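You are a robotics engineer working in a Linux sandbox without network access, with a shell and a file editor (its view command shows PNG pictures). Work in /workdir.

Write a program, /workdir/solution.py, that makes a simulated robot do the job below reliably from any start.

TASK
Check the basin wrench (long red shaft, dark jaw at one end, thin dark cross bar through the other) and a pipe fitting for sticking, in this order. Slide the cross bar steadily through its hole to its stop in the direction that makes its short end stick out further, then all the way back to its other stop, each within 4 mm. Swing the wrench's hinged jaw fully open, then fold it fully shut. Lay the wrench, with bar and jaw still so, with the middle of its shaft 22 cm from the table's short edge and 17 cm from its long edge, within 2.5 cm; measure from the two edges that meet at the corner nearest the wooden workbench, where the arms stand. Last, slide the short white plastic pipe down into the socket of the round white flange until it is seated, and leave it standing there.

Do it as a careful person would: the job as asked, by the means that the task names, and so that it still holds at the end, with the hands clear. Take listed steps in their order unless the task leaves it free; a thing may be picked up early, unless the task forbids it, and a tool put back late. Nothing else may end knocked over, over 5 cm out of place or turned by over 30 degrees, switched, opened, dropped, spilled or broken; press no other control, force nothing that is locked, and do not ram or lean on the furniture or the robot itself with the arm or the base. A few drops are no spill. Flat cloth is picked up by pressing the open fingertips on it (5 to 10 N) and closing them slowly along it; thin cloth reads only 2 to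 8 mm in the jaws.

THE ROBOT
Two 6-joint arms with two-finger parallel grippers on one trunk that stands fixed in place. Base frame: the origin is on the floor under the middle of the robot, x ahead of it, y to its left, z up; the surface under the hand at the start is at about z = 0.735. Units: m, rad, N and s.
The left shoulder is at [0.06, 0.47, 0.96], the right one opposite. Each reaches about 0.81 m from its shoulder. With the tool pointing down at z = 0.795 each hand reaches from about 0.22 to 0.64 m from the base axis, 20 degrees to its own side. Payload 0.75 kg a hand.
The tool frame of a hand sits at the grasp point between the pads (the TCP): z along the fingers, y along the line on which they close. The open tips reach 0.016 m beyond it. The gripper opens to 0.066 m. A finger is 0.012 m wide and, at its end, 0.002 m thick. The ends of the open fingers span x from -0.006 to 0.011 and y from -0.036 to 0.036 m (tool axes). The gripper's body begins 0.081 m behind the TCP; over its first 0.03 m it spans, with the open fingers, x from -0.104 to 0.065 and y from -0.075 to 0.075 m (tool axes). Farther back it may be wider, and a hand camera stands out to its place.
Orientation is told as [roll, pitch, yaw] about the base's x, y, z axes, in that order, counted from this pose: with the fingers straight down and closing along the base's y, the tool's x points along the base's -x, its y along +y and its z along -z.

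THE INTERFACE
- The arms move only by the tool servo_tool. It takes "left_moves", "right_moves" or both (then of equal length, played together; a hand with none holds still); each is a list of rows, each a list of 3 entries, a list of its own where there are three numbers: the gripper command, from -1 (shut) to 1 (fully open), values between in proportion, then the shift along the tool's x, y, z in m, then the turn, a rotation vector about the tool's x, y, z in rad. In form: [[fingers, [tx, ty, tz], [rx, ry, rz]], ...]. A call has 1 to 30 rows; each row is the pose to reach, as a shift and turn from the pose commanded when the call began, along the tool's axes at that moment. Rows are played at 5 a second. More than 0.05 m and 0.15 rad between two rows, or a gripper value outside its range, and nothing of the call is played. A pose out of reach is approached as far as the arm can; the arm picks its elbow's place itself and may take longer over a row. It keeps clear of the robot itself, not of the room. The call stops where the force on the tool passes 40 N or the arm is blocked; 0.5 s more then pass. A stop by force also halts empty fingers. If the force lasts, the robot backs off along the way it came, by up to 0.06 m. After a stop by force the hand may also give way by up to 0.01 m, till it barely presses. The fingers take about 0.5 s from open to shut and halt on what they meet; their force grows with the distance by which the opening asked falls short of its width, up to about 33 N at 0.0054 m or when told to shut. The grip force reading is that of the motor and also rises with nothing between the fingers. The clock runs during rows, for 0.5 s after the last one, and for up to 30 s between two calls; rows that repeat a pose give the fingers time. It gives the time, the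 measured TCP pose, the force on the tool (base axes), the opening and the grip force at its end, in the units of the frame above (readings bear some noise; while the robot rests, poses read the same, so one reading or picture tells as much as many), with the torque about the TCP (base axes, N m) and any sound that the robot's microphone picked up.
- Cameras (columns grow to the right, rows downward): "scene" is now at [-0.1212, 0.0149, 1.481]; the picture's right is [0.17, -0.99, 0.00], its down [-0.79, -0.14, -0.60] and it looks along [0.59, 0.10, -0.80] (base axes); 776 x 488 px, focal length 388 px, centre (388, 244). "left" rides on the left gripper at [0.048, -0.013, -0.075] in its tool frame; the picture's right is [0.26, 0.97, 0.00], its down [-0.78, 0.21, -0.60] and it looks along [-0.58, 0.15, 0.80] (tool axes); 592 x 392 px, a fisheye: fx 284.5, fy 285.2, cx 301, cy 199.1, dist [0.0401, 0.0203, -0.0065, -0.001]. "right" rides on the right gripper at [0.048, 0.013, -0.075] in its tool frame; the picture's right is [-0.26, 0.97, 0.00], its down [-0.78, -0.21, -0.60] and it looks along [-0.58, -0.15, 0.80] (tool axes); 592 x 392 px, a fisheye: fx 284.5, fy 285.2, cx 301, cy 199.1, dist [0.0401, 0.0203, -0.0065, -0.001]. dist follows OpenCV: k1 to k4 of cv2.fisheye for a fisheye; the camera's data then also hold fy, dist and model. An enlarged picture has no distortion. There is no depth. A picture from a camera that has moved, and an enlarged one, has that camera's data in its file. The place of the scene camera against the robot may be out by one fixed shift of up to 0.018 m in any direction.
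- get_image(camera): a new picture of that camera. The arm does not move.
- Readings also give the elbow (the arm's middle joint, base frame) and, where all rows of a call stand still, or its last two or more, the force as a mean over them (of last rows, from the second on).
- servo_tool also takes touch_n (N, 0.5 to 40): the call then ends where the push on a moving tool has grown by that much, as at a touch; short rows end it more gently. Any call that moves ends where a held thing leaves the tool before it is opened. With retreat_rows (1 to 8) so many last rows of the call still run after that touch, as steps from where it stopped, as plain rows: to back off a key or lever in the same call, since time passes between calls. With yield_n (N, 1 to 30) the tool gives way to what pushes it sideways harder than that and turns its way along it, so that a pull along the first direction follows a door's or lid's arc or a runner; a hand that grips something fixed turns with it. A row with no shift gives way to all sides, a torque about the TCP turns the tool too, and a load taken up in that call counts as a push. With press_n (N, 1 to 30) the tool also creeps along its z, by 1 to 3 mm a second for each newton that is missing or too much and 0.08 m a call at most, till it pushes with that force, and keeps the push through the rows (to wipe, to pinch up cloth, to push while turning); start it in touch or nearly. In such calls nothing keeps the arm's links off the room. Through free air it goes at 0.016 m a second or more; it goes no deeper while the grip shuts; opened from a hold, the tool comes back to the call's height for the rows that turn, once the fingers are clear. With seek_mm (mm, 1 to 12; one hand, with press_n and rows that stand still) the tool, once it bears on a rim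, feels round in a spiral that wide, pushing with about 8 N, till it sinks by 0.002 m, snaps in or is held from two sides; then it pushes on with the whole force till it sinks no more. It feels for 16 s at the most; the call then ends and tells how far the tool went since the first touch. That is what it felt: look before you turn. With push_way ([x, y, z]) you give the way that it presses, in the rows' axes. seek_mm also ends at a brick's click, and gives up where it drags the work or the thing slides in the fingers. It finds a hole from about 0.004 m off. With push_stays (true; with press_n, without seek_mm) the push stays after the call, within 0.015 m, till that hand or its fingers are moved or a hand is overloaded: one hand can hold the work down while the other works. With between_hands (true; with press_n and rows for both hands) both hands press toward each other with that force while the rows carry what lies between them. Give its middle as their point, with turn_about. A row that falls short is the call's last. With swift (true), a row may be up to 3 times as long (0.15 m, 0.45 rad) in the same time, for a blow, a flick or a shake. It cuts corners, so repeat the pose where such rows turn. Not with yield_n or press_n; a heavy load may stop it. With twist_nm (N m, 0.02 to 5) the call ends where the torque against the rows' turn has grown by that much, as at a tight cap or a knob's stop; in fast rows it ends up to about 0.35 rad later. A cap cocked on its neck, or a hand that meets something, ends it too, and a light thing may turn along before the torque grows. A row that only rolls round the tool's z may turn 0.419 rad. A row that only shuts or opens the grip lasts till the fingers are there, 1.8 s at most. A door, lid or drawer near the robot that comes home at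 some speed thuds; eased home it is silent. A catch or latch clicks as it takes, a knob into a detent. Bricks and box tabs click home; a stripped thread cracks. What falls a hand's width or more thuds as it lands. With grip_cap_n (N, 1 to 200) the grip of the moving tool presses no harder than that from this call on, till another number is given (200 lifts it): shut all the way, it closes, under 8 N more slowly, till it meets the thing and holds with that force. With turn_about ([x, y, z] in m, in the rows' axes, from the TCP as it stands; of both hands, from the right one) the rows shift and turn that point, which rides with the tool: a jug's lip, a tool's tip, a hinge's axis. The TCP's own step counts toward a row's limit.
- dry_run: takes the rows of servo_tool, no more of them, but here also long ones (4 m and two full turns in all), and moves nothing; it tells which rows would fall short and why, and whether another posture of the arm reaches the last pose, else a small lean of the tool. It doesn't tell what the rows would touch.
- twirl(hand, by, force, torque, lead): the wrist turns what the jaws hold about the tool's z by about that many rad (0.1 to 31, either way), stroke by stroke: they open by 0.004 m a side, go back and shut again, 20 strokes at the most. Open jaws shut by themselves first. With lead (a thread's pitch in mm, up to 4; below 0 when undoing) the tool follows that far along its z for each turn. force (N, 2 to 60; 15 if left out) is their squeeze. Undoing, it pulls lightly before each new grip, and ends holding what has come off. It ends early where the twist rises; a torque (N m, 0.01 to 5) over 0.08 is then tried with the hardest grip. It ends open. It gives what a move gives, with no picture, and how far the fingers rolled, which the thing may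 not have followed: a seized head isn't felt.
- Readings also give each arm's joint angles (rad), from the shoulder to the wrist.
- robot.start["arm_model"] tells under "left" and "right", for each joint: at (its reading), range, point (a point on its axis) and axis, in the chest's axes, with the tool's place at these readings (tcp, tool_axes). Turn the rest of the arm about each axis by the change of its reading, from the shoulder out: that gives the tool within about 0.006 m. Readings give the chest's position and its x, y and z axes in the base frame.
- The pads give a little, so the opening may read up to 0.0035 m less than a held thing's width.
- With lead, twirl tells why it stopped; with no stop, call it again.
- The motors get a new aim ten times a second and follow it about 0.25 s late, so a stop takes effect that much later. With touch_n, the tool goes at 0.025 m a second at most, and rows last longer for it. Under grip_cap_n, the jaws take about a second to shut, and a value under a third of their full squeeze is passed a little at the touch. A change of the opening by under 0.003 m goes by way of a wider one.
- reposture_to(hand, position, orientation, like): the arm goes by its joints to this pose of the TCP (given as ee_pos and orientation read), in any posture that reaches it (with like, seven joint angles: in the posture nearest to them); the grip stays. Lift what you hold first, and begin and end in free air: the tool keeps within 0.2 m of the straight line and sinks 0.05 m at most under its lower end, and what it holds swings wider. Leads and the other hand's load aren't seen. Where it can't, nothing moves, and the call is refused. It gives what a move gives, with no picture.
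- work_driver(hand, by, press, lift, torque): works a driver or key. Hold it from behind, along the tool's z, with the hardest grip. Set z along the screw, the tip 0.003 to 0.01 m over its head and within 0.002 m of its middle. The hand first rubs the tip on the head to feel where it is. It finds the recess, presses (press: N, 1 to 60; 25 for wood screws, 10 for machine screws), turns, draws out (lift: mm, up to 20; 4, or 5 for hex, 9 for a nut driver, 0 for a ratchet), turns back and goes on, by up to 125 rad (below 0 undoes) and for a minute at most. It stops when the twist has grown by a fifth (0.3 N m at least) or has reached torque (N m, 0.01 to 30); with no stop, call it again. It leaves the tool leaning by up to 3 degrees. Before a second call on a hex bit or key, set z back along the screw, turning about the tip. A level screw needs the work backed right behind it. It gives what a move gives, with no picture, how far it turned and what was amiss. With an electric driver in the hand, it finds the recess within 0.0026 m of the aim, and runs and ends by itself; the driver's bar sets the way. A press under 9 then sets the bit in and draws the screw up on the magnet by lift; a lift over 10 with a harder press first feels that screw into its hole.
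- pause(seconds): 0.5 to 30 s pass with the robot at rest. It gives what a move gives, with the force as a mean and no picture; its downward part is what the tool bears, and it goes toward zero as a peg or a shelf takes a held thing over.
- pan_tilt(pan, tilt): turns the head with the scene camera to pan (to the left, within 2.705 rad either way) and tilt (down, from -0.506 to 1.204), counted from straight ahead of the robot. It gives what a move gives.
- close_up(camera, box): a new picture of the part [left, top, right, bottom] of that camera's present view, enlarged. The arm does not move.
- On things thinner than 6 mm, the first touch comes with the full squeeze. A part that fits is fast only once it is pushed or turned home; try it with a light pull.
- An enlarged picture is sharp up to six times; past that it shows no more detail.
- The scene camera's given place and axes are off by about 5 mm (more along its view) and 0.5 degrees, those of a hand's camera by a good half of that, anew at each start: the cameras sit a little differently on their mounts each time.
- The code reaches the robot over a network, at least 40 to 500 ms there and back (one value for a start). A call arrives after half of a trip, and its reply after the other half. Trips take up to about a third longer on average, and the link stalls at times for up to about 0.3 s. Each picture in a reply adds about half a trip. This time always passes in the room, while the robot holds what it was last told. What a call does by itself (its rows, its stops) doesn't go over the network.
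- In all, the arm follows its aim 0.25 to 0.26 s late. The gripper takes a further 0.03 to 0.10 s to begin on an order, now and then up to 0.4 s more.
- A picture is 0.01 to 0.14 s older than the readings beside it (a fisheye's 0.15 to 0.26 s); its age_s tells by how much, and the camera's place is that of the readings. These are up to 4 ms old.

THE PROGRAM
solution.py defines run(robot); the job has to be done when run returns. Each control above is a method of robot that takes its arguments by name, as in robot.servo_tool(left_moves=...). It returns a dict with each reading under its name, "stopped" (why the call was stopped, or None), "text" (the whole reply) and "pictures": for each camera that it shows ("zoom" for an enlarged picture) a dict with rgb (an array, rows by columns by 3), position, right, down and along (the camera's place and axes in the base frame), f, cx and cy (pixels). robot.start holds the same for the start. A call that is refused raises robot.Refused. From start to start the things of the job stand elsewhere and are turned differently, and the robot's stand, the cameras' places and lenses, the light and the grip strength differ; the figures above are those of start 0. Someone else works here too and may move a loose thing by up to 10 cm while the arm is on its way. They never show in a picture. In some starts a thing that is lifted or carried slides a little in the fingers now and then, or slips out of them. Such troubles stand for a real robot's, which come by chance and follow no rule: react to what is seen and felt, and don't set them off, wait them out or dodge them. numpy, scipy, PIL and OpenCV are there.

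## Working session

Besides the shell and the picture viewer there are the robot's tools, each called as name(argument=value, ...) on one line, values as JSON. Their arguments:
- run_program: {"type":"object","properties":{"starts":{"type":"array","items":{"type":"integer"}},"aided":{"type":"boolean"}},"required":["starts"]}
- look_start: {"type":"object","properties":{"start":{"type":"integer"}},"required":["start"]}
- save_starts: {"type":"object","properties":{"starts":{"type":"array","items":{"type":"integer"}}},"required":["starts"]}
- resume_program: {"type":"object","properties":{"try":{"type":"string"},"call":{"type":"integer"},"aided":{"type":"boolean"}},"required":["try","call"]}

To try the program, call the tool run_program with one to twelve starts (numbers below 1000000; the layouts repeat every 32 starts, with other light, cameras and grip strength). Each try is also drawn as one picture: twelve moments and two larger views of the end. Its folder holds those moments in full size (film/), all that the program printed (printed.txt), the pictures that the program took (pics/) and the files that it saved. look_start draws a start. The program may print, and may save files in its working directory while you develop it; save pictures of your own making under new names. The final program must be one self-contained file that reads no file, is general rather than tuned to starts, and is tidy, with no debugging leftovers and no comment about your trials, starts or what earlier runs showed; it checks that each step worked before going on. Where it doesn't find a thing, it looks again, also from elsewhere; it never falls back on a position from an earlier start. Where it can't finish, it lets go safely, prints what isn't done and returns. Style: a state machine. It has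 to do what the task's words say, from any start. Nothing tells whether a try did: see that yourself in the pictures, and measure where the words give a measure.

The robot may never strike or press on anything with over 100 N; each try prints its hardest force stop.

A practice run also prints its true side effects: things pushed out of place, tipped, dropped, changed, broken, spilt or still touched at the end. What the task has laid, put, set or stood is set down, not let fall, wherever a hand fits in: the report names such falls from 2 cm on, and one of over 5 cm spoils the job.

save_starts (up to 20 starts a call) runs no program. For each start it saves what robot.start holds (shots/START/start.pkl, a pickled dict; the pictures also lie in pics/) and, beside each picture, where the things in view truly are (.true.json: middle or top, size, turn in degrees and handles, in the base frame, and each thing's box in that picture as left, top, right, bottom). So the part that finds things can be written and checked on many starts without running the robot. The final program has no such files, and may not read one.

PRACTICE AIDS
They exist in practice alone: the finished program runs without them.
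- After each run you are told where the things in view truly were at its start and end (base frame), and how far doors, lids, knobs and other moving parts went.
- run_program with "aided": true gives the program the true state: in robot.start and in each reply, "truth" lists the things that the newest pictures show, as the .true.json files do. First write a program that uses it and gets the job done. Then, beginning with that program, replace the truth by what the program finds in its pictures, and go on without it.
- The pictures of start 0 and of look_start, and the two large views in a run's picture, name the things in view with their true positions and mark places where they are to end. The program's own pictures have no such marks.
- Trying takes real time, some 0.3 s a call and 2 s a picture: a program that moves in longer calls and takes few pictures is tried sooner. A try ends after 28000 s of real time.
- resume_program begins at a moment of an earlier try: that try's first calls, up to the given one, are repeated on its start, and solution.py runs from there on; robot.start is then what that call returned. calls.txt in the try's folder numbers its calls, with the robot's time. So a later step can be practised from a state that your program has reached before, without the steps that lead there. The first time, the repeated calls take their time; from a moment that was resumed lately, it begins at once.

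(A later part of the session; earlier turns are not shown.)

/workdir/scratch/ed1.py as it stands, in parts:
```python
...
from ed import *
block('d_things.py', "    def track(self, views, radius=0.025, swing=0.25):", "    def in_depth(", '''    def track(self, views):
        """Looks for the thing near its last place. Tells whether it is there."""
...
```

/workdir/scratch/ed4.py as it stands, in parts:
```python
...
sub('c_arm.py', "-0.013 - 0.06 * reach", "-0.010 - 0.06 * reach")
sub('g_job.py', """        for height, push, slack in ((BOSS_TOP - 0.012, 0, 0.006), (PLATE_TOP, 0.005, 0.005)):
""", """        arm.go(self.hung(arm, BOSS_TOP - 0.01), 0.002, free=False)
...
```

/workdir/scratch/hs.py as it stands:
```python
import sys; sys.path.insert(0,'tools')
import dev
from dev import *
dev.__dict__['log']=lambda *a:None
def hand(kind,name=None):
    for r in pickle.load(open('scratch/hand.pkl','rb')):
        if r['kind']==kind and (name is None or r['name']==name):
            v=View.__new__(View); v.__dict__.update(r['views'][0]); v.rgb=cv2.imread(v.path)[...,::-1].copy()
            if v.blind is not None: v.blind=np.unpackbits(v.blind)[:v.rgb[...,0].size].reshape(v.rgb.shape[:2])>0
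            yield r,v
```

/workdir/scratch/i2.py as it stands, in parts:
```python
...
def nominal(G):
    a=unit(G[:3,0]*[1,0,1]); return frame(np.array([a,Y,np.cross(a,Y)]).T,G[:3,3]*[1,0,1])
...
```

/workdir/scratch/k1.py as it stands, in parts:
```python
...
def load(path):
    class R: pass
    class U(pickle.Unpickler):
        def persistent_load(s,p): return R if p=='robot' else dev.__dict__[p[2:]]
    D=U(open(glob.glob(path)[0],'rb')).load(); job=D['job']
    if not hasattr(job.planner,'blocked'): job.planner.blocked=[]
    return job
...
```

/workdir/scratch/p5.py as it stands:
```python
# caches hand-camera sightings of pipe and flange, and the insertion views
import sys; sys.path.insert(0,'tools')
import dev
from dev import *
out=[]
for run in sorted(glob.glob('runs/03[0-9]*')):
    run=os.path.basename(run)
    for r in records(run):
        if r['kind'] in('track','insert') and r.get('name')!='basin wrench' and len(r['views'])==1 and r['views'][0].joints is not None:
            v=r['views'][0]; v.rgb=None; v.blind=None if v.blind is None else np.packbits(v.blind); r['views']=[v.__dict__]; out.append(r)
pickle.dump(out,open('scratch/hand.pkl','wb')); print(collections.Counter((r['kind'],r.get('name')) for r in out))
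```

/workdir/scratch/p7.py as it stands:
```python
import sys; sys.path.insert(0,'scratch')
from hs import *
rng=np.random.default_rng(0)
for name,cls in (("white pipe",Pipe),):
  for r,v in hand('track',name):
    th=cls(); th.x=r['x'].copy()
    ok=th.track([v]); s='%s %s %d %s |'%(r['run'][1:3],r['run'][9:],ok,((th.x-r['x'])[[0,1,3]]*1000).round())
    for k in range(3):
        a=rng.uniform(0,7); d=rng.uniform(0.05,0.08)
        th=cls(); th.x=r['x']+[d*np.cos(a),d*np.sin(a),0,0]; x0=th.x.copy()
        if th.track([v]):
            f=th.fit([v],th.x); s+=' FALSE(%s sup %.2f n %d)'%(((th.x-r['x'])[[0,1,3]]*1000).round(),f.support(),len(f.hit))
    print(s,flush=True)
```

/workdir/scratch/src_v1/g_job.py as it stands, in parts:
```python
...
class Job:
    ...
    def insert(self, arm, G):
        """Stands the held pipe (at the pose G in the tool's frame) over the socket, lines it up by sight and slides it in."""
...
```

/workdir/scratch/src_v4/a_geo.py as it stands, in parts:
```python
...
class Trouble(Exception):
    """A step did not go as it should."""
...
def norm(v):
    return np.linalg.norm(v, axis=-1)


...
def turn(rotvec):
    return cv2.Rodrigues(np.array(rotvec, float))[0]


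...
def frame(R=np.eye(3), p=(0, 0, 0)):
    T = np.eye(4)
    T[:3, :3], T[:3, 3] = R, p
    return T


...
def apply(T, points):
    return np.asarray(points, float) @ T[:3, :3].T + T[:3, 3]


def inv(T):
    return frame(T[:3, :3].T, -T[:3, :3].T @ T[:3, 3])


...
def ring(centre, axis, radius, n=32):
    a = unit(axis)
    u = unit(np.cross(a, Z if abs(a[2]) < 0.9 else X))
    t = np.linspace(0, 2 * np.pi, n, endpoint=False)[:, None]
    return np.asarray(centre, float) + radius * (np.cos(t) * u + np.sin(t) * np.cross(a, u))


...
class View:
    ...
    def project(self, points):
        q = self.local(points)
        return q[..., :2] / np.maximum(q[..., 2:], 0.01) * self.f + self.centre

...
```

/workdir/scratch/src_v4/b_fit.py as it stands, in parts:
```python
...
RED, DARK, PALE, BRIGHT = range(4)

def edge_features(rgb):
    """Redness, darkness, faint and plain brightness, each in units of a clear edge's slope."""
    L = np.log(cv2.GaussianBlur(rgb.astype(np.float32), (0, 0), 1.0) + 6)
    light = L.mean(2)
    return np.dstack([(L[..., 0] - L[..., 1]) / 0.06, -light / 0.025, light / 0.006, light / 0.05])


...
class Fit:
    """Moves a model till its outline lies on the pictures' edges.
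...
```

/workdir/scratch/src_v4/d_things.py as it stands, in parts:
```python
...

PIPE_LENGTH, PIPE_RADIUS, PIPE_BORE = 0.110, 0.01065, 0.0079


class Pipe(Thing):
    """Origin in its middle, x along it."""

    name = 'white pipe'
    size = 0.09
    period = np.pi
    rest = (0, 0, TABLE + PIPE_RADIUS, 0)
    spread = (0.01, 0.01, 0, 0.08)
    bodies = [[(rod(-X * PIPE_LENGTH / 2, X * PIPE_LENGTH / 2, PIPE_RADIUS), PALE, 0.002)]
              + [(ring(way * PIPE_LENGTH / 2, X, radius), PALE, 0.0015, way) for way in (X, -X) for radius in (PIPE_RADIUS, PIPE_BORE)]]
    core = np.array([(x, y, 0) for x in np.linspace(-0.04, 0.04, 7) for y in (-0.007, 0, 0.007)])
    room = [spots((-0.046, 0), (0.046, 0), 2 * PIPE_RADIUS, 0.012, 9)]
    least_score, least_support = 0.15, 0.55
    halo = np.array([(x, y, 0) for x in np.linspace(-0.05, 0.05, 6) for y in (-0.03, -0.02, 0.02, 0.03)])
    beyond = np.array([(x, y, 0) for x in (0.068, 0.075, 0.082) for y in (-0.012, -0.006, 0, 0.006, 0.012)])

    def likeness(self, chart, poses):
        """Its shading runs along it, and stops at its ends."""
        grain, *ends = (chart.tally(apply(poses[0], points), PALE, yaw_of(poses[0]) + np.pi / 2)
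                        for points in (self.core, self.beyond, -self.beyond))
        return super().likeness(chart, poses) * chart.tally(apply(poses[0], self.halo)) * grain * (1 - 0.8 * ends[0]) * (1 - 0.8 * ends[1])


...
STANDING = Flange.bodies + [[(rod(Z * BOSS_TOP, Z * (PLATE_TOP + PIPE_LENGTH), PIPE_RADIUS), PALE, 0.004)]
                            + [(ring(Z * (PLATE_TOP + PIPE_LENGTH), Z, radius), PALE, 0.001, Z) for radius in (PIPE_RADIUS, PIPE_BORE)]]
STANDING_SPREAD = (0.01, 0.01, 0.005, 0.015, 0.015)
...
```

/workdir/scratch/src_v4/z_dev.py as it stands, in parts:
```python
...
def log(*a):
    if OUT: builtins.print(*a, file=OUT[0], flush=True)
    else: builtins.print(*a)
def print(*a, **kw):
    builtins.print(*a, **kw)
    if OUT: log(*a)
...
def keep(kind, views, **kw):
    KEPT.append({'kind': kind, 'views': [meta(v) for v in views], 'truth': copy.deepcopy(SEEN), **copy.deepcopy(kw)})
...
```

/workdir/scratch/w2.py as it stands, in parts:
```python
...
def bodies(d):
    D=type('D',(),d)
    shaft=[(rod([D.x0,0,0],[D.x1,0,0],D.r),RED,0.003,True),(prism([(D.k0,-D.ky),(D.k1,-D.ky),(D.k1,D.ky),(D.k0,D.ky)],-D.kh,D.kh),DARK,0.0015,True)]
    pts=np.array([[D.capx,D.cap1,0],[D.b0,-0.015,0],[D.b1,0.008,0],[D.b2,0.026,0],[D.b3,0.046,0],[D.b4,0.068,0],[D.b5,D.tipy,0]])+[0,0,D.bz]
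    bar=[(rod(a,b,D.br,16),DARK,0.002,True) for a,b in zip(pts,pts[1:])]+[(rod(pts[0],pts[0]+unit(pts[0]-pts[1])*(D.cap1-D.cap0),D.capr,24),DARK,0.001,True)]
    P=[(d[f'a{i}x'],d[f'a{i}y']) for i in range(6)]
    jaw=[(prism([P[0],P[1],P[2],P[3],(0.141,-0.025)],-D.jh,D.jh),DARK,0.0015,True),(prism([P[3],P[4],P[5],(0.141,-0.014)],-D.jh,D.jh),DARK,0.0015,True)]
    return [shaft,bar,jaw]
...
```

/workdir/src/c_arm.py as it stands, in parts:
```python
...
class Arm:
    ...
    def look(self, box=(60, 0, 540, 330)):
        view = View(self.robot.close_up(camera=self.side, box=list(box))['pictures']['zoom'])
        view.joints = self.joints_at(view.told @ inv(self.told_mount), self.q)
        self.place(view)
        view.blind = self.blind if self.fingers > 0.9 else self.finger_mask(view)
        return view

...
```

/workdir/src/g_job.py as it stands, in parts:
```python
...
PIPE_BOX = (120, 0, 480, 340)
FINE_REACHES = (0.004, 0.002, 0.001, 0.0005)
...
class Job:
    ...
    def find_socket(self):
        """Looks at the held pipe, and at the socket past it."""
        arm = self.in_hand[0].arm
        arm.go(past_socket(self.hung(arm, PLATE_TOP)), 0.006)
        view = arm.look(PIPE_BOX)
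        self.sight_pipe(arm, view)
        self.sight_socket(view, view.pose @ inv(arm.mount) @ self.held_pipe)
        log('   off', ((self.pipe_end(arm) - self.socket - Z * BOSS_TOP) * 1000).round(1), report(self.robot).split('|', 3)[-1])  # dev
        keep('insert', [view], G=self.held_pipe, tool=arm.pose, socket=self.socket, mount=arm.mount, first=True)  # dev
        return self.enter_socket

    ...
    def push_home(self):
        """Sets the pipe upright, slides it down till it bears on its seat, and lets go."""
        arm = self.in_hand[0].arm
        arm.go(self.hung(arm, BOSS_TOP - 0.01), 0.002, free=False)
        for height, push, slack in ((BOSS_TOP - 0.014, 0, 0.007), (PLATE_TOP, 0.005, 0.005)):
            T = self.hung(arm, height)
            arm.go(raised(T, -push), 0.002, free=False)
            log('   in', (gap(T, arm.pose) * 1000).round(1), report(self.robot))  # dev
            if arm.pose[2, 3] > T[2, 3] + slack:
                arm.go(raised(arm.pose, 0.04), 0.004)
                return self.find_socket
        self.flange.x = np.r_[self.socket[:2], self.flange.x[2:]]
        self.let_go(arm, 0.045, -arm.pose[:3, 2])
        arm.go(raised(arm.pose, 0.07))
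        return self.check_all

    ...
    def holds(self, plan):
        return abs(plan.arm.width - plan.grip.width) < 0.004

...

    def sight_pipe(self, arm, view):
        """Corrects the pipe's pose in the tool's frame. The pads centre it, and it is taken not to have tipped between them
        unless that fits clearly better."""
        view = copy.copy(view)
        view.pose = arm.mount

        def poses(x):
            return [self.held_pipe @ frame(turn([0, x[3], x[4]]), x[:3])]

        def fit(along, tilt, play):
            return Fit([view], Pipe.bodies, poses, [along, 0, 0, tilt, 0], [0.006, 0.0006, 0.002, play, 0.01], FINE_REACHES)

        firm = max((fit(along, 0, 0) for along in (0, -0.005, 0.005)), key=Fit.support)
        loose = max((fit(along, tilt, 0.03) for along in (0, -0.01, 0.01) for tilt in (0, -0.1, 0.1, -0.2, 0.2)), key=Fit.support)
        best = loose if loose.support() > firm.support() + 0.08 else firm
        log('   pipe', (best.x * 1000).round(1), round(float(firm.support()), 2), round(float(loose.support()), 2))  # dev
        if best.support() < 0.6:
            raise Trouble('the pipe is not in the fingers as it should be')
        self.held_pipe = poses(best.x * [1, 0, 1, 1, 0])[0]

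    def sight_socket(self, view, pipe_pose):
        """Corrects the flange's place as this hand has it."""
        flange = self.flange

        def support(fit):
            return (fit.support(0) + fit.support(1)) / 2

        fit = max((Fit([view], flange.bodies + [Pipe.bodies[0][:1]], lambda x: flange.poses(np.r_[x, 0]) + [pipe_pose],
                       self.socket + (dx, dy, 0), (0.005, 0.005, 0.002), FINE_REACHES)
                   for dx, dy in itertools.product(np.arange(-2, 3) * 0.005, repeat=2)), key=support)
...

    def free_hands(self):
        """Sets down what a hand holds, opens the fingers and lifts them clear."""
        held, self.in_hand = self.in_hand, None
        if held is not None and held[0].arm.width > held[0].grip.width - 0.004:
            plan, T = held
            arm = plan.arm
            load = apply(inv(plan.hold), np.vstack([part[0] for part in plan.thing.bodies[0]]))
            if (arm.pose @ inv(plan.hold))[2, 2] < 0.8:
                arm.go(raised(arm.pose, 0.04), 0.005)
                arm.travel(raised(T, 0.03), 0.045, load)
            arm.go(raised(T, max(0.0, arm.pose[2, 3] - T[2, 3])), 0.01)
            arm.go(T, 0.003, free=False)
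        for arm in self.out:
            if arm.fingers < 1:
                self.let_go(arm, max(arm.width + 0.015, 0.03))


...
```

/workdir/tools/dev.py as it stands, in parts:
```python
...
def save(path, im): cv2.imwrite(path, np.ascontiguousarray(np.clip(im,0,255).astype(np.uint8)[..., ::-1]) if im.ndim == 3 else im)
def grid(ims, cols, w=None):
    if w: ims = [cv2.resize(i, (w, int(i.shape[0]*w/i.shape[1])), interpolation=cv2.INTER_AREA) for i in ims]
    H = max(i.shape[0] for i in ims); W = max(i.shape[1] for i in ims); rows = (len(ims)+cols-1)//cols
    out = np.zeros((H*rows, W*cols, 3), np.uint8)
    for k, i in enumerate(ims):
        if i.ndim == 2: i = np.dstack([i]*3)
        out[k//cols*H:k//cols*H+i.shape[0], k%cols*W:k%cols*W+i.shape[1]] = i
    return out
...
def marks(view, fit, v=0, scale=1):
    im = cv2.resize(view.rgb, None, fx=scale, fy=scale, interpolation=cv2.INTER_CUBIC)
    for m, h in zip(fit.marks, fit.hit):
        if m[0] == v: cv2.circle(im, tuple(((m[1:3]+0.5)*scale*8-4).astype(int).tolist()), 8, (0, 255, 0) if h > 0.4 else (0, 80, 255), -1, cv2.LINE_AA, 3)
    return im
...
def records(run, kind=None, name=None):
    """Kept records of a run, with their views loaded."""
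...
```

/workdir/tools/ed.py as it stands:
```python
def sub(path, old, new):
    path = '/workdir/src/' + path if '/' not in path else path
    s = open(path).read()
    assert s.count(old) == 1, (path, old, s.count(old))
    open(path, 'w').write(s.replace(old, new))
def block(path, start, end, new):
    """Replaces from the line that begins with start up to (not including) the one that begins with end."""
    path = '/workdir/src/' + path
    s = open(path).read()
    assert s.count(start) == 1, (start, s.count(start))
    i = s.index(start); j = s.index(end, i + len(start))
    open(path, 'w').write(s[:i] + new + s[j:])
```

```bash
cd /workdir; grep -E "pipe|socket|^\(" runs/039_start13/out.txt | tr -s ' ' | cut -c1-120 | awk '/^ pipe/{p=$0;next} /^ socket/{s=$0;next} {print p,s,$0}' | cut -c1-170
```

```text
 pipe [ 0.3 0.1 0.7 0. -1.8] 0.89 0.82  socket [-0.9 1.3 0.3] [0.97, 0.82] (0, 0, 0) weaves 1 depth 3.2 moved [ 2. -1.] lag 3.6 z -11 tilt 90
 pipe [ 0.1 0. -0. 0. -5.4] 0.91 0.94  socket [ 0.4 1.5 -0.3] [0.99, 0.81] (0, 0, 0) weaves 1 depth 4.2 moved [ 1. -2.] lag -0.3 z -16 tilt 90
 pipe [ 0.1 0. -0. 0. -5.8] 0.94 0.95  socket [ 0.8 3.1 -0.7] [0.97, 0.83] (0, 2, 0) weaves 2 depth 3.3 moved [2. 1.] lag 2.2 z -13 tilt 90
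 pipe [-0.1 0.1 0. 0. -6.2] 0.9 0.79  socket [1.7 3. 0.4] [0.97, 0.85] (0, -2, 0) weaves 1 depth 3.2 moved [-4. -1.] lag 0.7 z -15 tilt 90
 pipe [ 0.1 0. -0.1 0. -6.9] 0.92 0.93  socket [-0.5 3.2 0.2] [0.96, 0.81] (3, 0, 0) weaves 1 depth 4.2 moved [-1. 1.] lag -1.5 z -17 tilt 89
 pipe [ 0. -0. -0.1 0. -7.5] 0.91 0.93  socket [-0.1 1.7 -0.3] [0.91, 0.82] (-4, 0, 0) weaves 2 depth 3.8 moved [-3. -4.] lag -1.5 z -19 tilt 89
 pipe [ 1.9 -0.4 -2.2 0. -14.7] 0.87 0.93  socket [-1.9 2. -0. ] [0.93, 0.83] (0, 0, 2) weaves 1 depth 4.0 moved [-1. -1.] lag -0.4 z -14 tilt 89
 pipe [ -7.7 0.6 1.6 0. -18.9] 0.76 0.79  socket [-0.5 0.2 -0.1] [0.96, 0.81] (0, 0, -2) weaves 5 depth -3.8 moved [4. 8.] lag 0.9 z -24 tilt 88
 pipe [ 6. -0.4 -0.7 0. 24.4] 0.7 0.78  socket [0.3 0. 0.6] [0.99, 0.8] (2, 1.5, 1) weaves 1 depth 3.9 moved [ 0. -1.] lag -1.6 z -17 tilt 88
 pipe [-7.4 1.4 2.6 0. -0.7] 0.73 0.79  socket [-0.8 0.3 -0.4] [0.94, 0.83] (-3, -1.5, -1) weaves 5 depth -4.3 moved [4. 8.] lag 2.8 z -22 tilt 88
 pipe [ -1.3 0.2 -2.4 -77.7 2.4] 0.7 0.78  socket [0.2 0.2 0.5] [0.97, 0.84] (2, -1.5, -1) weaves 5 depth -3.8 moved [ 5. 14.] lag 0.2 z -26 tilt 92
 pipe [ 9.9 -0.1 -0.6 42.3 -12.9] 0.74 0.89  socket [ 2.8 1.8 -0.2] [0.91, 0.72] (-3, 1.5, 1) weaves 4 depth 3.7 moved [3. 4.] lag 3.9 z -10 tilt 90
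```

```bash
cd /workdir; cat > scratch/i6.py <<'EOF'
import sys; sys.path.insert(0,'tools')
import dev
from dev import *
run=sys.argv[1]; idx=list(map(int,sys.argv[2:]))
R=records(run,'insert'); ims=[]
for i in idx:
    r=R[i]; v=r['views'][0]; w=copy.copy(v); w.pose=r['mount']
    poses=lambda x:[r['G']@frame(turn([0,x[3],x[4]]),x[:3])]
    f=Fit([w],Pipe.bodies,poses,np.zeros(5),[0.001,0.0006,0.001,0,0.01],FINE_REACHES[2:])
    im=marks(w,f); im[v.blind]=im[v.blind]//2+[0,0,60]; ims.append(im); print(i,f.support(),f.x*1000)
save('scratch/o.png',grid(ims,3,520))
EOF
python3 scratch/i6.py 039 0 6 7 8 9 10
```

```text
0 0.8802398580629169 [-0.01372758  0.05635568  0.01668639  0.         -1.76924818]
6 0.8874467861152695 [  0.02579694  -0.45442184  -0.03202594   0.         -14.71901399]
7 0.7308991115654103 [ -0.31352754   0.26191398  -0.41069612   0.         -11.0060907 ]
8 0.7266750837667769 [0.69047793 0.28908959 0.09150748 0.         1.12099183]
9 0.6347414531451788 [-0.58605832  0.42679652  0.54750881  0.         -4.35371019]
10 0.775395117521246 [ 0.05606034  0.11502795 -0.08069604  0.          3.13879346]
```

View /workdir/scratch/o.png

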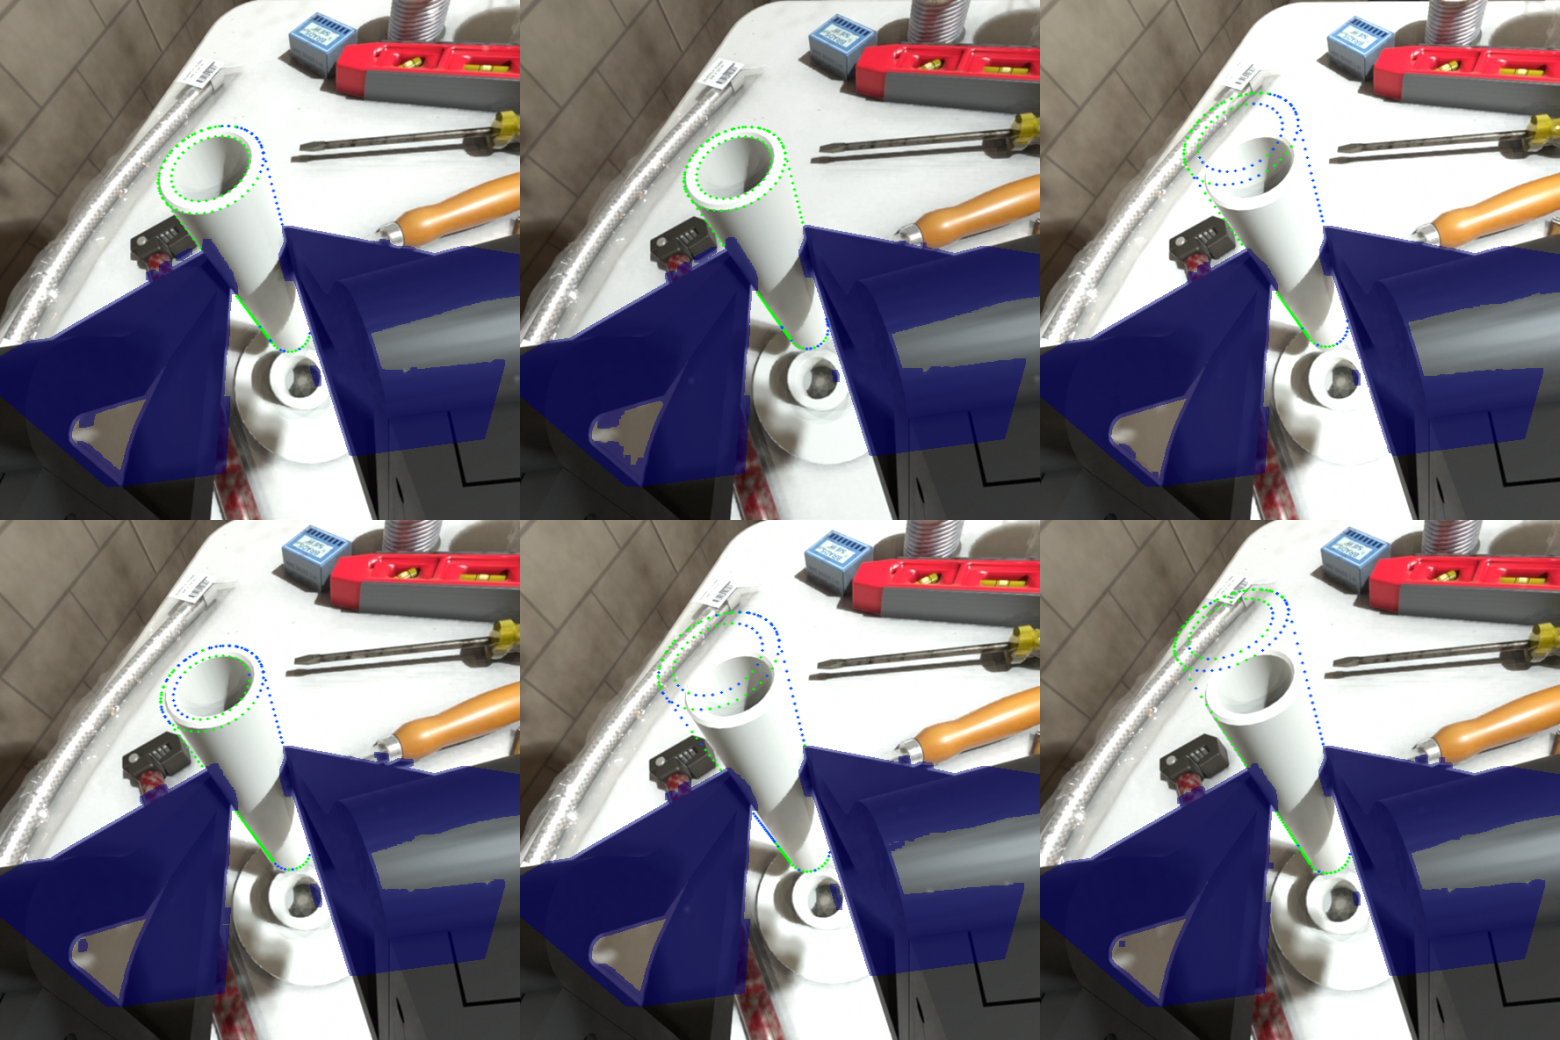

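```bash
cd /workdir; python3 scratch/p5.py; cat > scratch/i7.py <<'EOF'
import sys; sys.path.insert(0,'scratch')
from hs import *
from i2 import nominal
last=None
def sight(w,G,bodies,reaches=FINE_REACHES[1:]):
    poses=lambda x:[G@frame(turn([0,x[3],x[4]]),x[:3])]
    fit=lambda a,t,p:Fit([w],bodies,poses,[a,0,0,t,0],[0.003,0.0006,0.002,p,0.01],reaches)
    firm=sorted((fit(a,0,0) for a in np.arange(-7,8)*0.002),key=lambda f:-f.support())
    loose=sorted((fit(a,t,0.03) for a in np.arange(-4,5)*0.003 for t in (0.07,-0.07,0.17,-0.17)),key=lambda f:-f.support())
    top=lambda f:w.project(apply(poses(f.x)[0],-X*0.055))
    rival=[f for f in firm+loose if norm(top(f)-top(firm[0]))>6]
    d=lambda f:'%.2f(%.1f,%.1f,%d)'%(f.support(),*(f.x[[0,2,3]]*1000))
    return 'firm '+d(firm[0])+' loose '+d(loose[0])+' rival '+d(max(rival,key=Fit.support))
dark=[[Pipe.bodies[0][0]]+[(c,DARK if k%2 else kind,s,f) for k,(c,kind,s,f) in enumerate(Pipe.bodies[0][1:])]]
seen=collections.Counter()
for r,v in hand('insert'):
    if not r['first']: continue
    seen[r['run']]+=1
    if r['run'][:3] in('036','037','038') or (seen[r['run']]>2 and r['run'][:3]!='039'): continue
    G=nominal(r['G'])
    if r['run'][:3]=='039':
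        if seen[r['run']]==1: G0=G
        G=G0
        if seen[r['run']]<7: continue
    w=copy.copy(v); w.pose=r['mount']
    print(r['run'][1:3],r['run'][9:],sight(w,G,Pipe.bodies),'||',sight(w,G,dark),flush=True)
EOF
time python3 scratch/i7.py
```

```text
Counter({('insert', None): 251, ('track', 'white pipe'): 41, ('track', 'flange'): 18})
30 1 firm 0.99(0.0,-0.0,0) loose 0.99(0.0,0.0,-1) rival 0.93(-2.0,0.3,0) || firm 0.98(0.0,-0.0,0) loose 0.98(0.0,0.0,-1) rival 0.83(-12.1,-0.1,-56)
30 18 firm 0.95(-0.0,0.0,0) loose 0.94(-0.1,-0.1,4) rival 0.89(-3.3,0.3,0) || firm 0.94(-0.0,0.0,0) loose 0.94(-0.2,0.3,-1) rival 0.80(3.9,0.0,-54)
30 22 firm 0.91(-0.0,0.0,0) loose 0.93(0.0,-0.4,7) rival 0.85(-13.6,0.3,-34) || firm 0.89(-0.1,0.1,0) loose 0.92(0.0,-0.4,7) rival 0.78(4.5,-1.9,0)
31 2 firm 0.95(-0.0,0.0,0) loose 0.94(0.2,-1.0,16) rival 0.77(2.7,-0.3,0) || firm 0.93(0.0,-0.0,0) loose 0.92(0.2,-1.0,16) rival 0.71(2.8,-0.3,0)
31 28 firm 0.92(0.1,-0.1,0) loose 0.93(-4.4,1.7,51) rival 0.85(-0.5,1.5,25) || firm 0.86(0.1,0.0,0) loose 0.92(-4.4,1.7,51) rival 0.78(2.1,-0.2,0)
31 5 firm 0.98(0.0,-0.0,0) loose 0.98(0.0,-0.4,6) rival 0.89(-1.7,-0.4,0) || firm 0.97(0.0,-0.0,0) loose 0.98(0.0,-0.4,6) rival 0.80(-13.2,0.5,-36)
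31 7 firm 0.97(-0.0,0.0,0) loose 0.91(-1.4,-1.8,47) rival 0.96(-0.6,-0.9,0) || firm 0.97(-0.0,0.0,0) loose 0.99(0.1,-0.8,13) rival 0.85(-2.8,-0.6,0)
32 10 firm 0.98(0.0,-0.1,0) loose 0.95(-0.2,-0.9,23) rival 0.88(1.2,-2.2,-24) || firm 0.97(0.0,-0.0,0) loose 0.94(-0.2,-0.9,23) rival 0.87(6.4,-3.4,-31)
32 13 firm 0.88(-2.5,0.3,0) loose 0.87(-1.0,0.1,-2) rival 0.88(-0.2,0.0,0) || firm 0.88(-2.5,0.3,0) loose 0.87(-1.0,0.1,-2) rival 0.88(-1.8,0.2,0)
32 16 firm 0.91(-0.0,0.0,0) loose 0.90(-0.1,-1.1,23) rival 0.81(4.8,-2.2,-19) || firm 0.90(0.0,-0.0,0) loose 0.90(-0.2,-0.2,8) rival 0.81(4.8,-2.2,-19)
32 16 firm 0.86(0.0,-0.0,0) loose 0.89(0.2,-1.7,28) rival 0.77(3.0,-1.4,-65) || firm 0.84(0.0,-0.0,0) loose 0.87(0.2,-1.7,28) rival 0.72(4.7,-1.5,-32)
32 24 firm 0.88(0.0,-0.0,0) loose 0.92(-1.1,3.1,-36) rival 0.78(0.0,1.3,2) || firm 0.87(0.0,-0.0,0) loose 0.90(-1.1,3.1,-36) rival 0.73(5.4,0.1,-200)
32 24 firm 0.88(-0.0,0.0,0) loose 0.91(-1.3,3.4,-36) rival 0.79(1.7,0.7,-84) || firm 0.86(-0.0,0.0,0) loose 0.89(-1.3,3.4,-36) rival 0.74(5.3,0.1,-200)
32 31 firm 0.97(0.0,0.0,0) loose 0.89(-12.4,-1.5,-44) rival 0.89(-12.4,-1.5,-44) || firm 0.96(-0.0,0.0,0) loose 0.99(0.1,-0.6,10) rival 0.81(4.9,-0.3,-41)
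32 37 firm 0.96(-1.3,1.4,0) loose 0.92(-2.2,1.3,29) rival 0.89(2.8,-1.1,-37) || firm 0.95(-1.5,1.8,0) loose 0.92(-2.2,1.3,28) rival 0.87(4.1,-0.9,-29)
32 4 firm 0.99(0.0,-0.0,0) loose 0.99(0.0,-0.0,0) rival 0.89(-10.2,-2.0,-82) || firm 0.99(-0.0,-0.0,0) loose 0.99(-0.0,-0.0,0) rival 0.79(-14.9,-0.7,0)
32 4 firm 0.99(-0.0,0.0,0) loose 0.94(0.2,-1.1,16) rival 0.91(-10.2,-0.5,-72) || firm 0.99(-0.0,0.0,0) loose 0.95(1.9,-1.1,-16) rival 0.85(1.4,-2.1,-40)
32 8 firm 0.96(-0.0,0.0,0) loose 0.95(0.2,-1.4,22) rival 0.88(2.1,-1.3,-53) || firm 0.93(0.0,-0.0,0) loose 0.95(0.0,-0.4,6) rival 0.80(2.0,-1.2,-51)
33 24 firm 0.89(0.0,-0.0,0) loose 0.89(-0.0,0.1,0) rival 0.79(1.4,1.3,0) || firm 0.88(-0.1,0.1,0) loose 0.89(-1.1,2.7,-28) rival 0.72(4.6,1.9,-145)
34 16 firm 0.88(-0.0,0.0,0) loose 0.87(-0.1,-0.1,5) rival 0.75(2.5,-0.8,-64) || firm 0.85(-0.0,0.0,0) loose 0.84(-0.1,-0.1,5) rival 0.71(4.4,-1.8,-10)
35 11 firm 0.98(-0.0,0.0,0) loose 0.99(-0.1,-0.2,7) rival 0.93(-4.6,1.3,17) || firm 0.97(-0.0,0.0,0) loose 0.98(-0.1,-0.2,7) rival 0.83(1.7,0.1,-64)
35 11 firm 0.99(-0.0,0.0,0) loose 1.00(-0.0,-0.4,7) rival 0.93(-1.0,-0.5,0) || firm 0.98(-0.0,0.0,0) loose 0.99(-0.0,-0.4,7) rival 0.88(4.1,-1.1,-32)
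35 12 firm 0.94(2.5,-0.1,0) loose 0.99(-7.3,1.2,-57) rival 0.99(-7.3,1.2,-57) || firm 0.93(2.5,-0.1,0) loose 0.99(-7.3,1.2,-57) rival 0.99(-7.3,1.2,-57)
35 13 firm 0.87(-0.0,0.0,0) loose 0.81(-1.4,-0.7,-12) rival 0.81(-1.4,-0.7,-12) || firm 0.85(-0.1,0.1,0) loose 0.82(0.1,-1.1,19) rival 0.72(4.4,-1.6,-36)
35 13 firm 0.87(0.0,-0.0,0) loose 0.88(-0.1,-0.1,3) rival 0.80(-2.4,-0.0,0) || firm 0.86(0.0,-0.0,0) loose 0.82(0.2,-1.4,21) rival 0.73(4.0,-0.6,-47)
35 15 firm 0.98(0.0,-0.0,0) loose 0.98(-0.8,0.3,12) rival 0.90(6.2,-3.7,-43) || firm 0.97(0.0,-0.0,0) loose 0.97(-0.8,0.3,12) rival 0.85(6.0,-3.7,-43)
35 17 firm 0.89(0.0,-0.0,0) loose 0.92(-2.3,0.9,39) rival 0.84(1.4,-1.0,0) || firm 0.83(0.1,-0.1,0) loose 0.90(-2.3,1.0,38) rival 0.82(1.4,-0.9,0)
35 4 firm 0.99(-0.0,0.0,0) loose 0.98(-1.4,0.9,19) rival 0.86(-0.3,1.0,27) || firm 0.97(0.0,0.0,0) loose 0.98(-1.4,0.9,19) rival 0.85(0.9,0.3,10)
39 13 firm 0.87(2.0,-2.3,0) loose 0.92(1.7,-0.7,-21) rival 0.80(-0.7,0.0,40) || firm 0.85(2.0,-2.3,0) loose 0.89(1.7,-0.7,-21) rival 0.71(7.8,-2.0,-169)
39 13 firm 0.76(-6.5,0.7,0) loose 0.80(-10.6,-2.5,-92) rival 0.80(-10.6,-2.5,-92) || firm 0.79(0.5,-1.0,0) loose 0.81(1.8,-1.4,-13) rival 0.75(6.1,-2.3,-63)
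39 13 firm 0.70(-12.0,-0.6,0) loose 0.79(-8.1,-1.6,-69) rival 0.79(-8.1,-1.6,-69) || firm 0.78(1.9,-2.6,0) loose 0.73(-8.4,-1.4,-66) rival 0.73(-8.4,-1.4,-66)
39 13 firm 0.73(-8.8,0.9,0) loose 0.80(-11.1,-2.2,-92) rival 0.80(-11.1,-2.2,-92) || firm 0.71(1.6,-2.5,0) loose 0.75(6.0,-2.1,-71) rival 0.75(6.0,-2.1,-71)
39 13 firm 0.71(-2.1,0.2,0) loose 0.79(-8.3,-1.3,-77) rival 0.79(-8.3,-1.3,-77) || firm 0.70(-2.2,0.6,0) loose 0.74(-8.2,-1.3,-76) rival 0.74(-8.2,-1.3,-76)
39 13 firm 0.79(-4.9,0.8,0) loose 0.87(1.7,-1.2,-35) rival 0.87(1.7,-1.2,-35) || firm 0.72(-0.1,0.0,0) loose 0.84(1.7,-1.0,-37) rival 0.75(3.6,-2.1,-91)
real	0m37.926s
user	0m37.631s
sys	0m0.420s
```

```bash
cd /workdir; cat > scratch/i7.py <<'EOF'
import sys; sys.path.insert(0,'scratch')
from hs import *
from i2 import nominal
def sight(w,G,bodies,k,reaches=FINE_REACHES[1:]):
    w=copy.copy(w); w.features=edge_features(w.rgb)*np.float32([1,1,k,1])
    poses=lambda x:[G@frame(turn([0,x[3],x[4]]),x[:3])]
    fit=lambda a,t,p:Fit([w],bodies,poses,[a,0,0,t,0],[0.003,0.0006,0.002,p,0.01],reaches)
    firm=sorted((fit(a,0,0) for a in np.arange(-7,8)*0.002),key=lambda f:-f.support())
    loose=sorted((fit(a,t,0.03) for a in np.arange(-4,5)*0.003 for t in (0.05,-0.05,0.15,-0.15)),key=lambda f:-f.support())
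    top=lambda f:w.project(apply(poses(f.x)[0],-X*0.055))
    best=max(firm[0],loose[0],key=Fit.support)
    rival=[f for f in firm+loose if norm(top(f)-top(best))>10]
    d=lambda f:'%.2f(%.1f,%.1f,%d)'%(f.support(),*(f.x[[0,2,3]]*1000))
    return d(firm[0])+' '+d(loose[0])+' r%.2f'%max(map(Fit.support,rival))
dark=[[Pipe.bodies[0][0]]+[(c,DARK if k%2 else kind,s,f) for k,(c,kind,s,f) in enumerate(Pipe.bodies[0][1:])]]
seen=collections.Counter()
for r,v in hand('insert'):
    if not r['first']: continue
    seen[r['run']]+=1
    if r['run'][:3] in('036','037','038') or (seen[r['run']]>1 and r['run'][:3]!='039'): continue
    G=nominal(r['G'])
    if r['run'][:3]=='039':
        if seen[r['run']]==1: G0=G
        G=G0
        if seen[r['run']]<7: continue
    w=copy.copy(v); w.pose=r['mount']
    print(r['run'][1:3],r['run'][9:],' || '.join(sight(w,G,b,k) for b,k in ((Pipe.bodies,0.25),(dark,0.5),(dark,0.25))),flush=True)
EOF
time python3 scratch/i7.py
```

```text
30 1 0.96(0.0,-0.0,0) 0.96(0.0,-0.0,0) r0.76 || 0.98(0.0,-0.0,0) 0.98(0.0,0.0,-1) r0.78 || 0.96(0.0,-0.0,0) 0.96(0.0,-0.0,0) r0.71
30 18 0.90(-0.0,0.0,0) 0.92(-0.1,-0.0,2) r0.79 || 0.93(-0.0,0.0,0) 0.94(-0.1,-0.1,3) r0.79 || 0.90(-0.0,0.0,0) 0.92(-0.1,-0.0,2) r0.72
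30 22 0.82(0.1,-0.1,0) 0.84(0.0,-0.4,7) r0.72 || 0.87(-0.0,-0.0,0) 0.89(-0.1,-0.4,8) r0.70 || 0.83(0.1,-0.1,0) 0.85(0.0,-0.4,7) r0.66
31 2 0.76(-0.0,0.0,0) 0.77(-0.0,-0.0,1) r0.61 || 0.88(-0.0,0.0,0) 0.87(-0.0,-0.0,0) r0.66 || 0.76(-0.0,0.0,0) 0.77(-0.0,-0.1,1) r0.58
31 28 0.81(0.1,-0.1,0) 0.90(-4.9,3.0,36) r0.71 || 0.84(0.1,-0.1,0) 0.95(-5.0,3.0,36) r0.70 || 0.78(0.1,-0.1,0) 0.91(-4.9,3.0,36) r0.64
31 5 0.93(0.0,-0.0,0) 0.94(0.0,-0.4,6) r0.74 || 0.96(0.0,-0.0,0) 0.98(0.0,-0.3,5) r0.73 || 0.94(0.0,-0.0,0) 0.95(0.1,-0.3,5) r0.67
31 7 0.93(0.0,-0.0,0) 0.95(0.1,-0.7,13) r0.82 || 0.96(-0.0,0.0,0) 0.98(0.1,-0.8,13) r0.82 || 0.93(-0.0,0.0,0) 0.95(0.1,-0.7,13) r0.77
32 10 0.90(-0.0,0.0,0) 0.91(-0.3,-0.2,10) r0.70 || 0.96(0.0,-0.0,0) 0.96(-0.3,-0.2,11) r0.72 || 0.91(-0.0,0.0,0) 0.92(-0.3,-0.2,10) r0.64
32 13 0.74(-0.6,0.1,0) 0.78(-3.1,0.0,-14) r0.77 || 0.82(-0.2,-0.0,0) 0.84(-3.1,0.2,-11) r0.83 || 0.74(-0.6,0.1,0) 0.78(-3.1,0.0,-14) r0.77
32 16 0.74(-0.1,0.1,0) 0.75(-0.2,-0.1,8) r0.62 || 0.84(-0.0,0.0,0) 0.85(-0.3,-0.2,9) r0.66 || 0.74(-0.1,0.1,0) 0.75(-0.2,-0.1,8) r0.58
32 24 0.68(-0.1,0.1,0) 0.74(-1.1,3.1,-35) r0.59 || 0.80(-0.0,0.0,0) 0.85(-1.1,3.1,-36) r0.63 || 0.68(-0.1,0.2,0) 0.73(-1.1,3.1,-35) r0.52
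32 31 0.92(-0.0,0.0,0) 0.95(0.1,-0.6,10) r0.77 || 0.95(-0.0,0.0,0) 0.98(0.1,-0.7,10) r0.77 || 0.92(-0.0,0.0,0) 0.95(0.1,-0.7,10) r0.71
32 37 0.90(-1.4,1.6,0) 0.86(-2.2,1.3,28) r0.72 || 0.93(-1.5,1.8,0) 0.89(-2.2,1.3,29) r0.74 || 0.90(-1.5,1.8,0) 0.86(-2.2,1.3,28) r0.66
32 4 0.94(0.0,-0.0,0) 0.94(0.0,-0.0,0) r0.81 || 0.98(-0.0,-0.0,0) 0.98(0.0,-0.0,0) r0.74 || 0.95(0.0,-0.0,0) 0.95(0.0,-0.0,0) r0.73
32 8 0.81(-0.0,0.0,0) 0.82(0.0,-0.3,6) r0.62 || 0.90(0.0,0.0,0) 0.91(0.0,-0.3,6) r0.67 || 0.81(0.0,0.0,0) 0.82(0.0,-0.3,6) r0.59
33 24 0.69(-0.2,0.2,0) 0.73(-1.1,2.7,-27) r0.60 || 0.82(-0.2,0.2,0) 0.84(-1.1,2.7,-28) r0.64 || 0.70(-0.2,0.3,0) 0.73(-1.1,2.7,-27) r0.54
34 16 0.67(-0.1,0.1,0) 0.66(-0.2,-0.0,4) r0.59 || 0.77(-0.1,0.1,0) 0.76(-0.1,-0.1,4) r0.63 || 0.67(-0.1,0.1,0) 0.67(-0.1,-0.0,4) r0.57
35 11 0.93(-0.0,0.0,0) 0.94(-0.1,-0.2,5) r0.78 || 0.97(-0.0,0.0,0) 0.97(-0.1,-0.2,6) r0.81 || 0.93(-0.0,0.0,0) 0.94(-0.1,-0.2,6) r0.74
35 12 0.87(2.5,-0.1,0) 0.93(-7.1,1.2,-56) r0.92 || 0.91(2.5,-0.1,0) 0.98(-7.0,1.2,-56) r0.97 || 0.87(2.5,-0.1,0) 0.93(-7.1,1.2,-56) r0.92
35 13 0.78(-0.0,0.0,0) 0.68(4.8,-2.6,-26) r0.67 || 0.83(-0.0,0.0,0) 0.83(-0.2,-0.1,5) r0.67 || 0.78(-0.1,0.1,0) 0.79(-0.2,-0.1,5) r0.62
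35 15 0.91(-0.0,0.1,0) 0.90(-0.8,0.3,12) r0.75 || 0.96(0.0,-0.0,0) 0.95(-0.7,0.2,11) r0.75 || 0.92(-0.0,0.0,0) 0.91(-0.7,0.2,10) r0.70
35 17 0.78(-2.8,3.6,0) 0.76(-2.3,0.8,41) r0.63 || 0.76(0.0,-0.0,0) 0.86(-2.3,0.9,41) r0.68 || 0.78(-2.8,3.6,0) 0.76(-2.3,0.8,41) r0.60
35 4 0.93(-0.0,0.0,0) 0.93(-1.4,0.8,21) r0.75 || 0.96(-0.0,0.1,0) 0.97(-1.4,0.9,19) r0.75 || 0.93(-0.0,0.1,0) 0.94(-1.4,0.9,18) r0.68
39 13 0.70(1.9,-2.2,0) 0.74(1.9,-1.6,-11) r0.58 || 0.80(2.0,-2.2,0) 0.88(1.9,-1.5,-11) r0.61 || 0.70(1.9,-2.2,0) 0.76(1.9,-1.5,-11) r0.53
39 13 0.69(1.9,-2.3,0) 0.66(6.0,-2.1,-63) r0.64 || 0.76(0.5,-1.0,0) 0.72(6.1,-2.2,-64) r0.67 || 0.69(1.9,-2.3,0) 0.66(6.1,-2.2,-64) r0.60
39 13 0.66(2.3,-2.9,0) 0.64(4.3,1.0,-99) r0.62 || 0.74(2.0,-2.6,0) 0.69(4.3,1.1,-98) r0.68 || 0.61(0.2,-1.1,0) 0.65(4.4,1.0,-99) r0.61
39 13 0.70(1.8,-2.7,0) 0.65(5.9,-2.1,-70) r0.61 || 0.73(-0.0,-0.8,0) 0.71(5.9,-2.1,-70) r0.67 || 0.67(0.2,-1.1,0) 0.66(5.9,-2.1,-70) r0.59
39 13 0.54(1.0,-2.7,0) 0.66(4.0,1.6,-115) r0.66 || 0.63(-2.1,0.5,0) 0.70(4.0,1.5,-115) r0.68 || 0.55(-2.1,0.5,0) 0.73(2.2,-1.4,-37) r0.60
39 13 0.74(2.7,-4.1,0) 0.76(1.7,-1.1,-36) r0.66 || 0.79(2.6,-4.0,0) 0.81(1.7,-1.0,-36) r0.66 || 0.75(2.6,-4.0,0) 0.77(1.7,-1.1,-36) r0.60
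real	0m50.524s
user	0m50.197s
sys	0m0.508s
```

```bash
cd /workdir; cat > scratch/ed5.py <<'EOF'
import sys; sys.path.insert(0,'tools')
from ed import *
sub('d_things.py', """              + [(ring(way * PIPE_LENGTH / 2, X, radius), PALE, 0.0015, way) for way in (X, -X) for radius in (PIPE_RADIUS, PIPE_BORE)]]""",
"""              + [(ring(way * PIPE_LENGTH / 2, X, radius), kind, 0.0015, way) for way in (X, -X) for radius, kind in PIPE_RIMS]]""")
sub('d_things.py', "PIPE_LENGTH, PIPE_RADIUS, PIPE_BORE = 0.110, 0.01065, 0.0079\n", "PIPE_LENGTH, PIPE_RADIUS = 0.110, 0.01065\nPIPE_RIMS = (PIPE_RADIUS, PALE), (0.0079, DARK)\n")
sub('d_things.py', "Z, radius), PALE, 0.001, Z) for radius in (PIPE_RADIUS, PIPE_BORE)]]", "Z, radius), kind, 0.001, Z) for radius, kind in PIPE_RIMS]]")
block('g_job.py', "    def sight_pipe(self, arm, view):", "    def free_hands(self):", '''    def sight_pipe(self, arm, view):
        """Corrects the pipe's pose in the tool's frame. The pads centre it, but it may have slid or tipped between them."""
        view = copy.copy(view)
        view.pose, view.features = arm.mount, edge_features(view.rgb, 0.5)

        def poses(x):
            return [self.held_pipe @ frame(turn([0, x[3], x[4]]), x[:3])]

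        def fit(along, tilt, play):
            return Fit([view], Pipe.bodies, poses, [along, 0, 0, tilt, 0], [0.003, 0.0006, 0.002, play, 0.01], FINE_REACHES[1:])

        firm = [fit(along, 0, 0) for along in np.arange(-7, 8) * 0.002]
        tipped = [fit(along, tilt, 0.03) for along in np.arange(-4, 5) * 0.003 for tilt in (0.05, -0.05, 0.15, -0.15, 0.25, -0.25)]
        best = max(firm + tipped, key=lambda f: f.support() - 0.4 * abs(f.x[3]) - 3 * abs(f.x[0]))
        log('   pipe', (best.x * 1000).round(1), round(float(best.support()), 2))  # dev
        if best.support() < 0.55 or not self.holds(self.in_hand[0]):
            raise Trouble('the pipe is not in the fingers as it should be')
        self.held_pipe = poses(best.x * [1, 0, 1, 1, 0])[0]

    def sight_socket(self, arm, view):
        """The best fit of the flange, as this hand sees it past the pipe."""
        flange, pipe_pose = self.flange, view.pose @ inv(arm.mount) @ self.held_pipe
        fit = max((Fit([view], flange.bodies + [Pipe.bodies[0][:1]], lambda x: flange.poses(np.r_[x, 0]) + [pipe_pose],
                       self.socket + (dx, dy, 0), (0.005, 0.005, 0.002), FINE_REACHES)
                   for dx, dy in itertools.product(np.arange(-2, 3) * 0.005, repeat=2)), key=lambda f: f.support(0) + f.support(1))
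        log('   socket', ((fit.x - self.socket) * 1000).round(1), [round(float(fit.support(b)), 2) for b in range(2)])  # dev
        return fit

''')
sub('g_job.py', """        self.sight_socket(view, view.pose @ inv(arm.mount) @ self.held_pipe)
""", """        fit = self.sight_socket(arm, view)
        if fit.support(0) + fit.support(1) < 1.25:
            raise Trouble('the flange is not where it was')
        self.socket = fit.x
""")
sub('g_job.py', """        self.flange.x = np.r_[self.socket[:2], self.flange.x[2:]]
""", """        view = arm.look(PIPE_BOX)  # dev
        keep('seated', [view], G=self.held_pipe, tool=arm.pose, socket=self.socket, mount=arm.mount, first=False)  # dev
        self.sight_socket(arm, view)  # dev
        self.flange.x = np.r_[self.socket[:2], self.flange.x[2:]]
""")
sub('b_fit.py', '''def edge_features(rgb):
    """Redness, darkness, faint and plain brightness, each in units of a clear edge's slope."""''', '''def edge_features(rgb, keenness=1.0):
    """Redness, darkness, faint and plain brightness, each in units of a clear edge's slope."""''')
sub('b_fit.py', "light / 0.006,", "keenness * light / 0.006,")
EOF
python3 scratch/ed5.py; grep -n "PIPE_BORE" src/*; tools/build.sh; python3 scratch/p7.py | cut -c1-80 | awk '{printf "%s; ", $0} END {print ""}' | tr -s ' '
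```

```text
30 1 1 [ 1. -0. 1.] | FALSE([ 1. -31. 5.] sup 0.64 n 221); 30 18 1 [2. 1. 4.] |; 30 22 1 [-1. 2. -9.] | FALSE([ -8. -31. -39.] sup 0.60 n 221); 31 2 1 [ 0. 1. -2.] |; 31 28 1 [0. 4. 4.] |; 31 28 1 [0. 3. 5.] |; 31 5 1 [-1. 1. 26.] |; 31 5 1 [ 3. 2. -1.] |; 31 5 1 [-1. 2. -1.] | FALSE([46. 16. 3.] sup 0.76 n 123) FALSE([ 28. 9. -46.; 31 7 1 [-1. 2. -2.] | FALSE([ 1. 30. 4.] sup 0.55 n 221); 32 10 1 [2. 2. 8.] |; 32 13 1 [-2. -1. -0.] | FALSE([-37. -1. -50.] sup 0.61 n 75) FALSE([-48. -44. ; 32 16 1 [ 3. 1. -1.] |; 32 24 1 [ 3. -1. -3.] |; 32 31 1 [ 2. -1. 10.] |; 32 37 1 [ 1. 2. -5.] | FALSE([55. -1. -6.] sup 0.77 n 95) FALSE([55. -1. -6.] s; 32 4 1 [ -1. 2. -32.] | FALSE([34. 62. 71.] sup 0.63 n 88); 32 8 1 [ 1. 4. 20.] | FALSE([-32. 38. -1.] sup 0.80 n 109) FALSE([-54. 13. ; 32 8 1 [ 0. -2. 12.] |; 35 11 1 [ 2. -3. -60.] | FALSE([27. -3. -4.] sup 0.65 n 143) FALSE([23. -3. -3; 35 11 1 [-3. 3. 11.] |; 35 11 1 [0. 1. 0.] |; 35 12 1 [ 1. -0. 4.] |; 35 12 1 [-3. 3. 37.] |; 35 12 1 [ -0. -1. -13.] |; 35 12 1 [ 0. -2. 2.] |; 35 12 1 [-1. -0. 20.] |; 35 12 1 [ 0. -2. -12.] |; 35 12 1 [ 1. -6. 8.] | FALSE([ 81. -29. -134.] sup 0.51 n 61); 35 12 1 [ 0. -2. 0.] | FALSE([ 78. -40. -192.] sup 0.69 n 50) FALSE([-12. -66; 35 13 1 [-1. -1. 1.] |; 35 13 1 [ 2. 0. -7.] |; 35 13 1 [ -0. -0. -17.] |; 35 13 1 [ 2. -1. -11.] |; 35 13 1 [ 3. 0. 67.] | FALSE([-16. -65. 84.] sup 0.72 n 85); 35 15 1 [ 1. 0. -2.] |; 35 15 1 [-0. 1. 1.] |; 35 15 1 [ 0. 1. -1.] |; 35 15 1 [ 0. 0. -1.] |; 35 17 1 [ 1. 1. -16.] |; 35 4 1 [-3. -0. -1.] | FALSE([31. 61. 56.] sup 0.62 n 91); 
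```

```bash
cd /workdir; grep -n -i "emery" runs/035_start13/printed.txt runs/035_start13/calls.txt | head; python3 - <<'EOF'
import pickle,sys
R=pickle.load(open('runs/035_start13/log.pkl','rb'))
last=None
for i,r in enumerate(R):
    t=[v for k,v in r['truth'].items() if 'emery' in k]
    s=[(v['name'],v['centre'],v['yaw'],v.get('tilt'),v.get('size')) for v in t]
    if s!=last: print(i,r['kind'],s); last=s
print(len(R))
EOF
```

```text
0 move []
197
```

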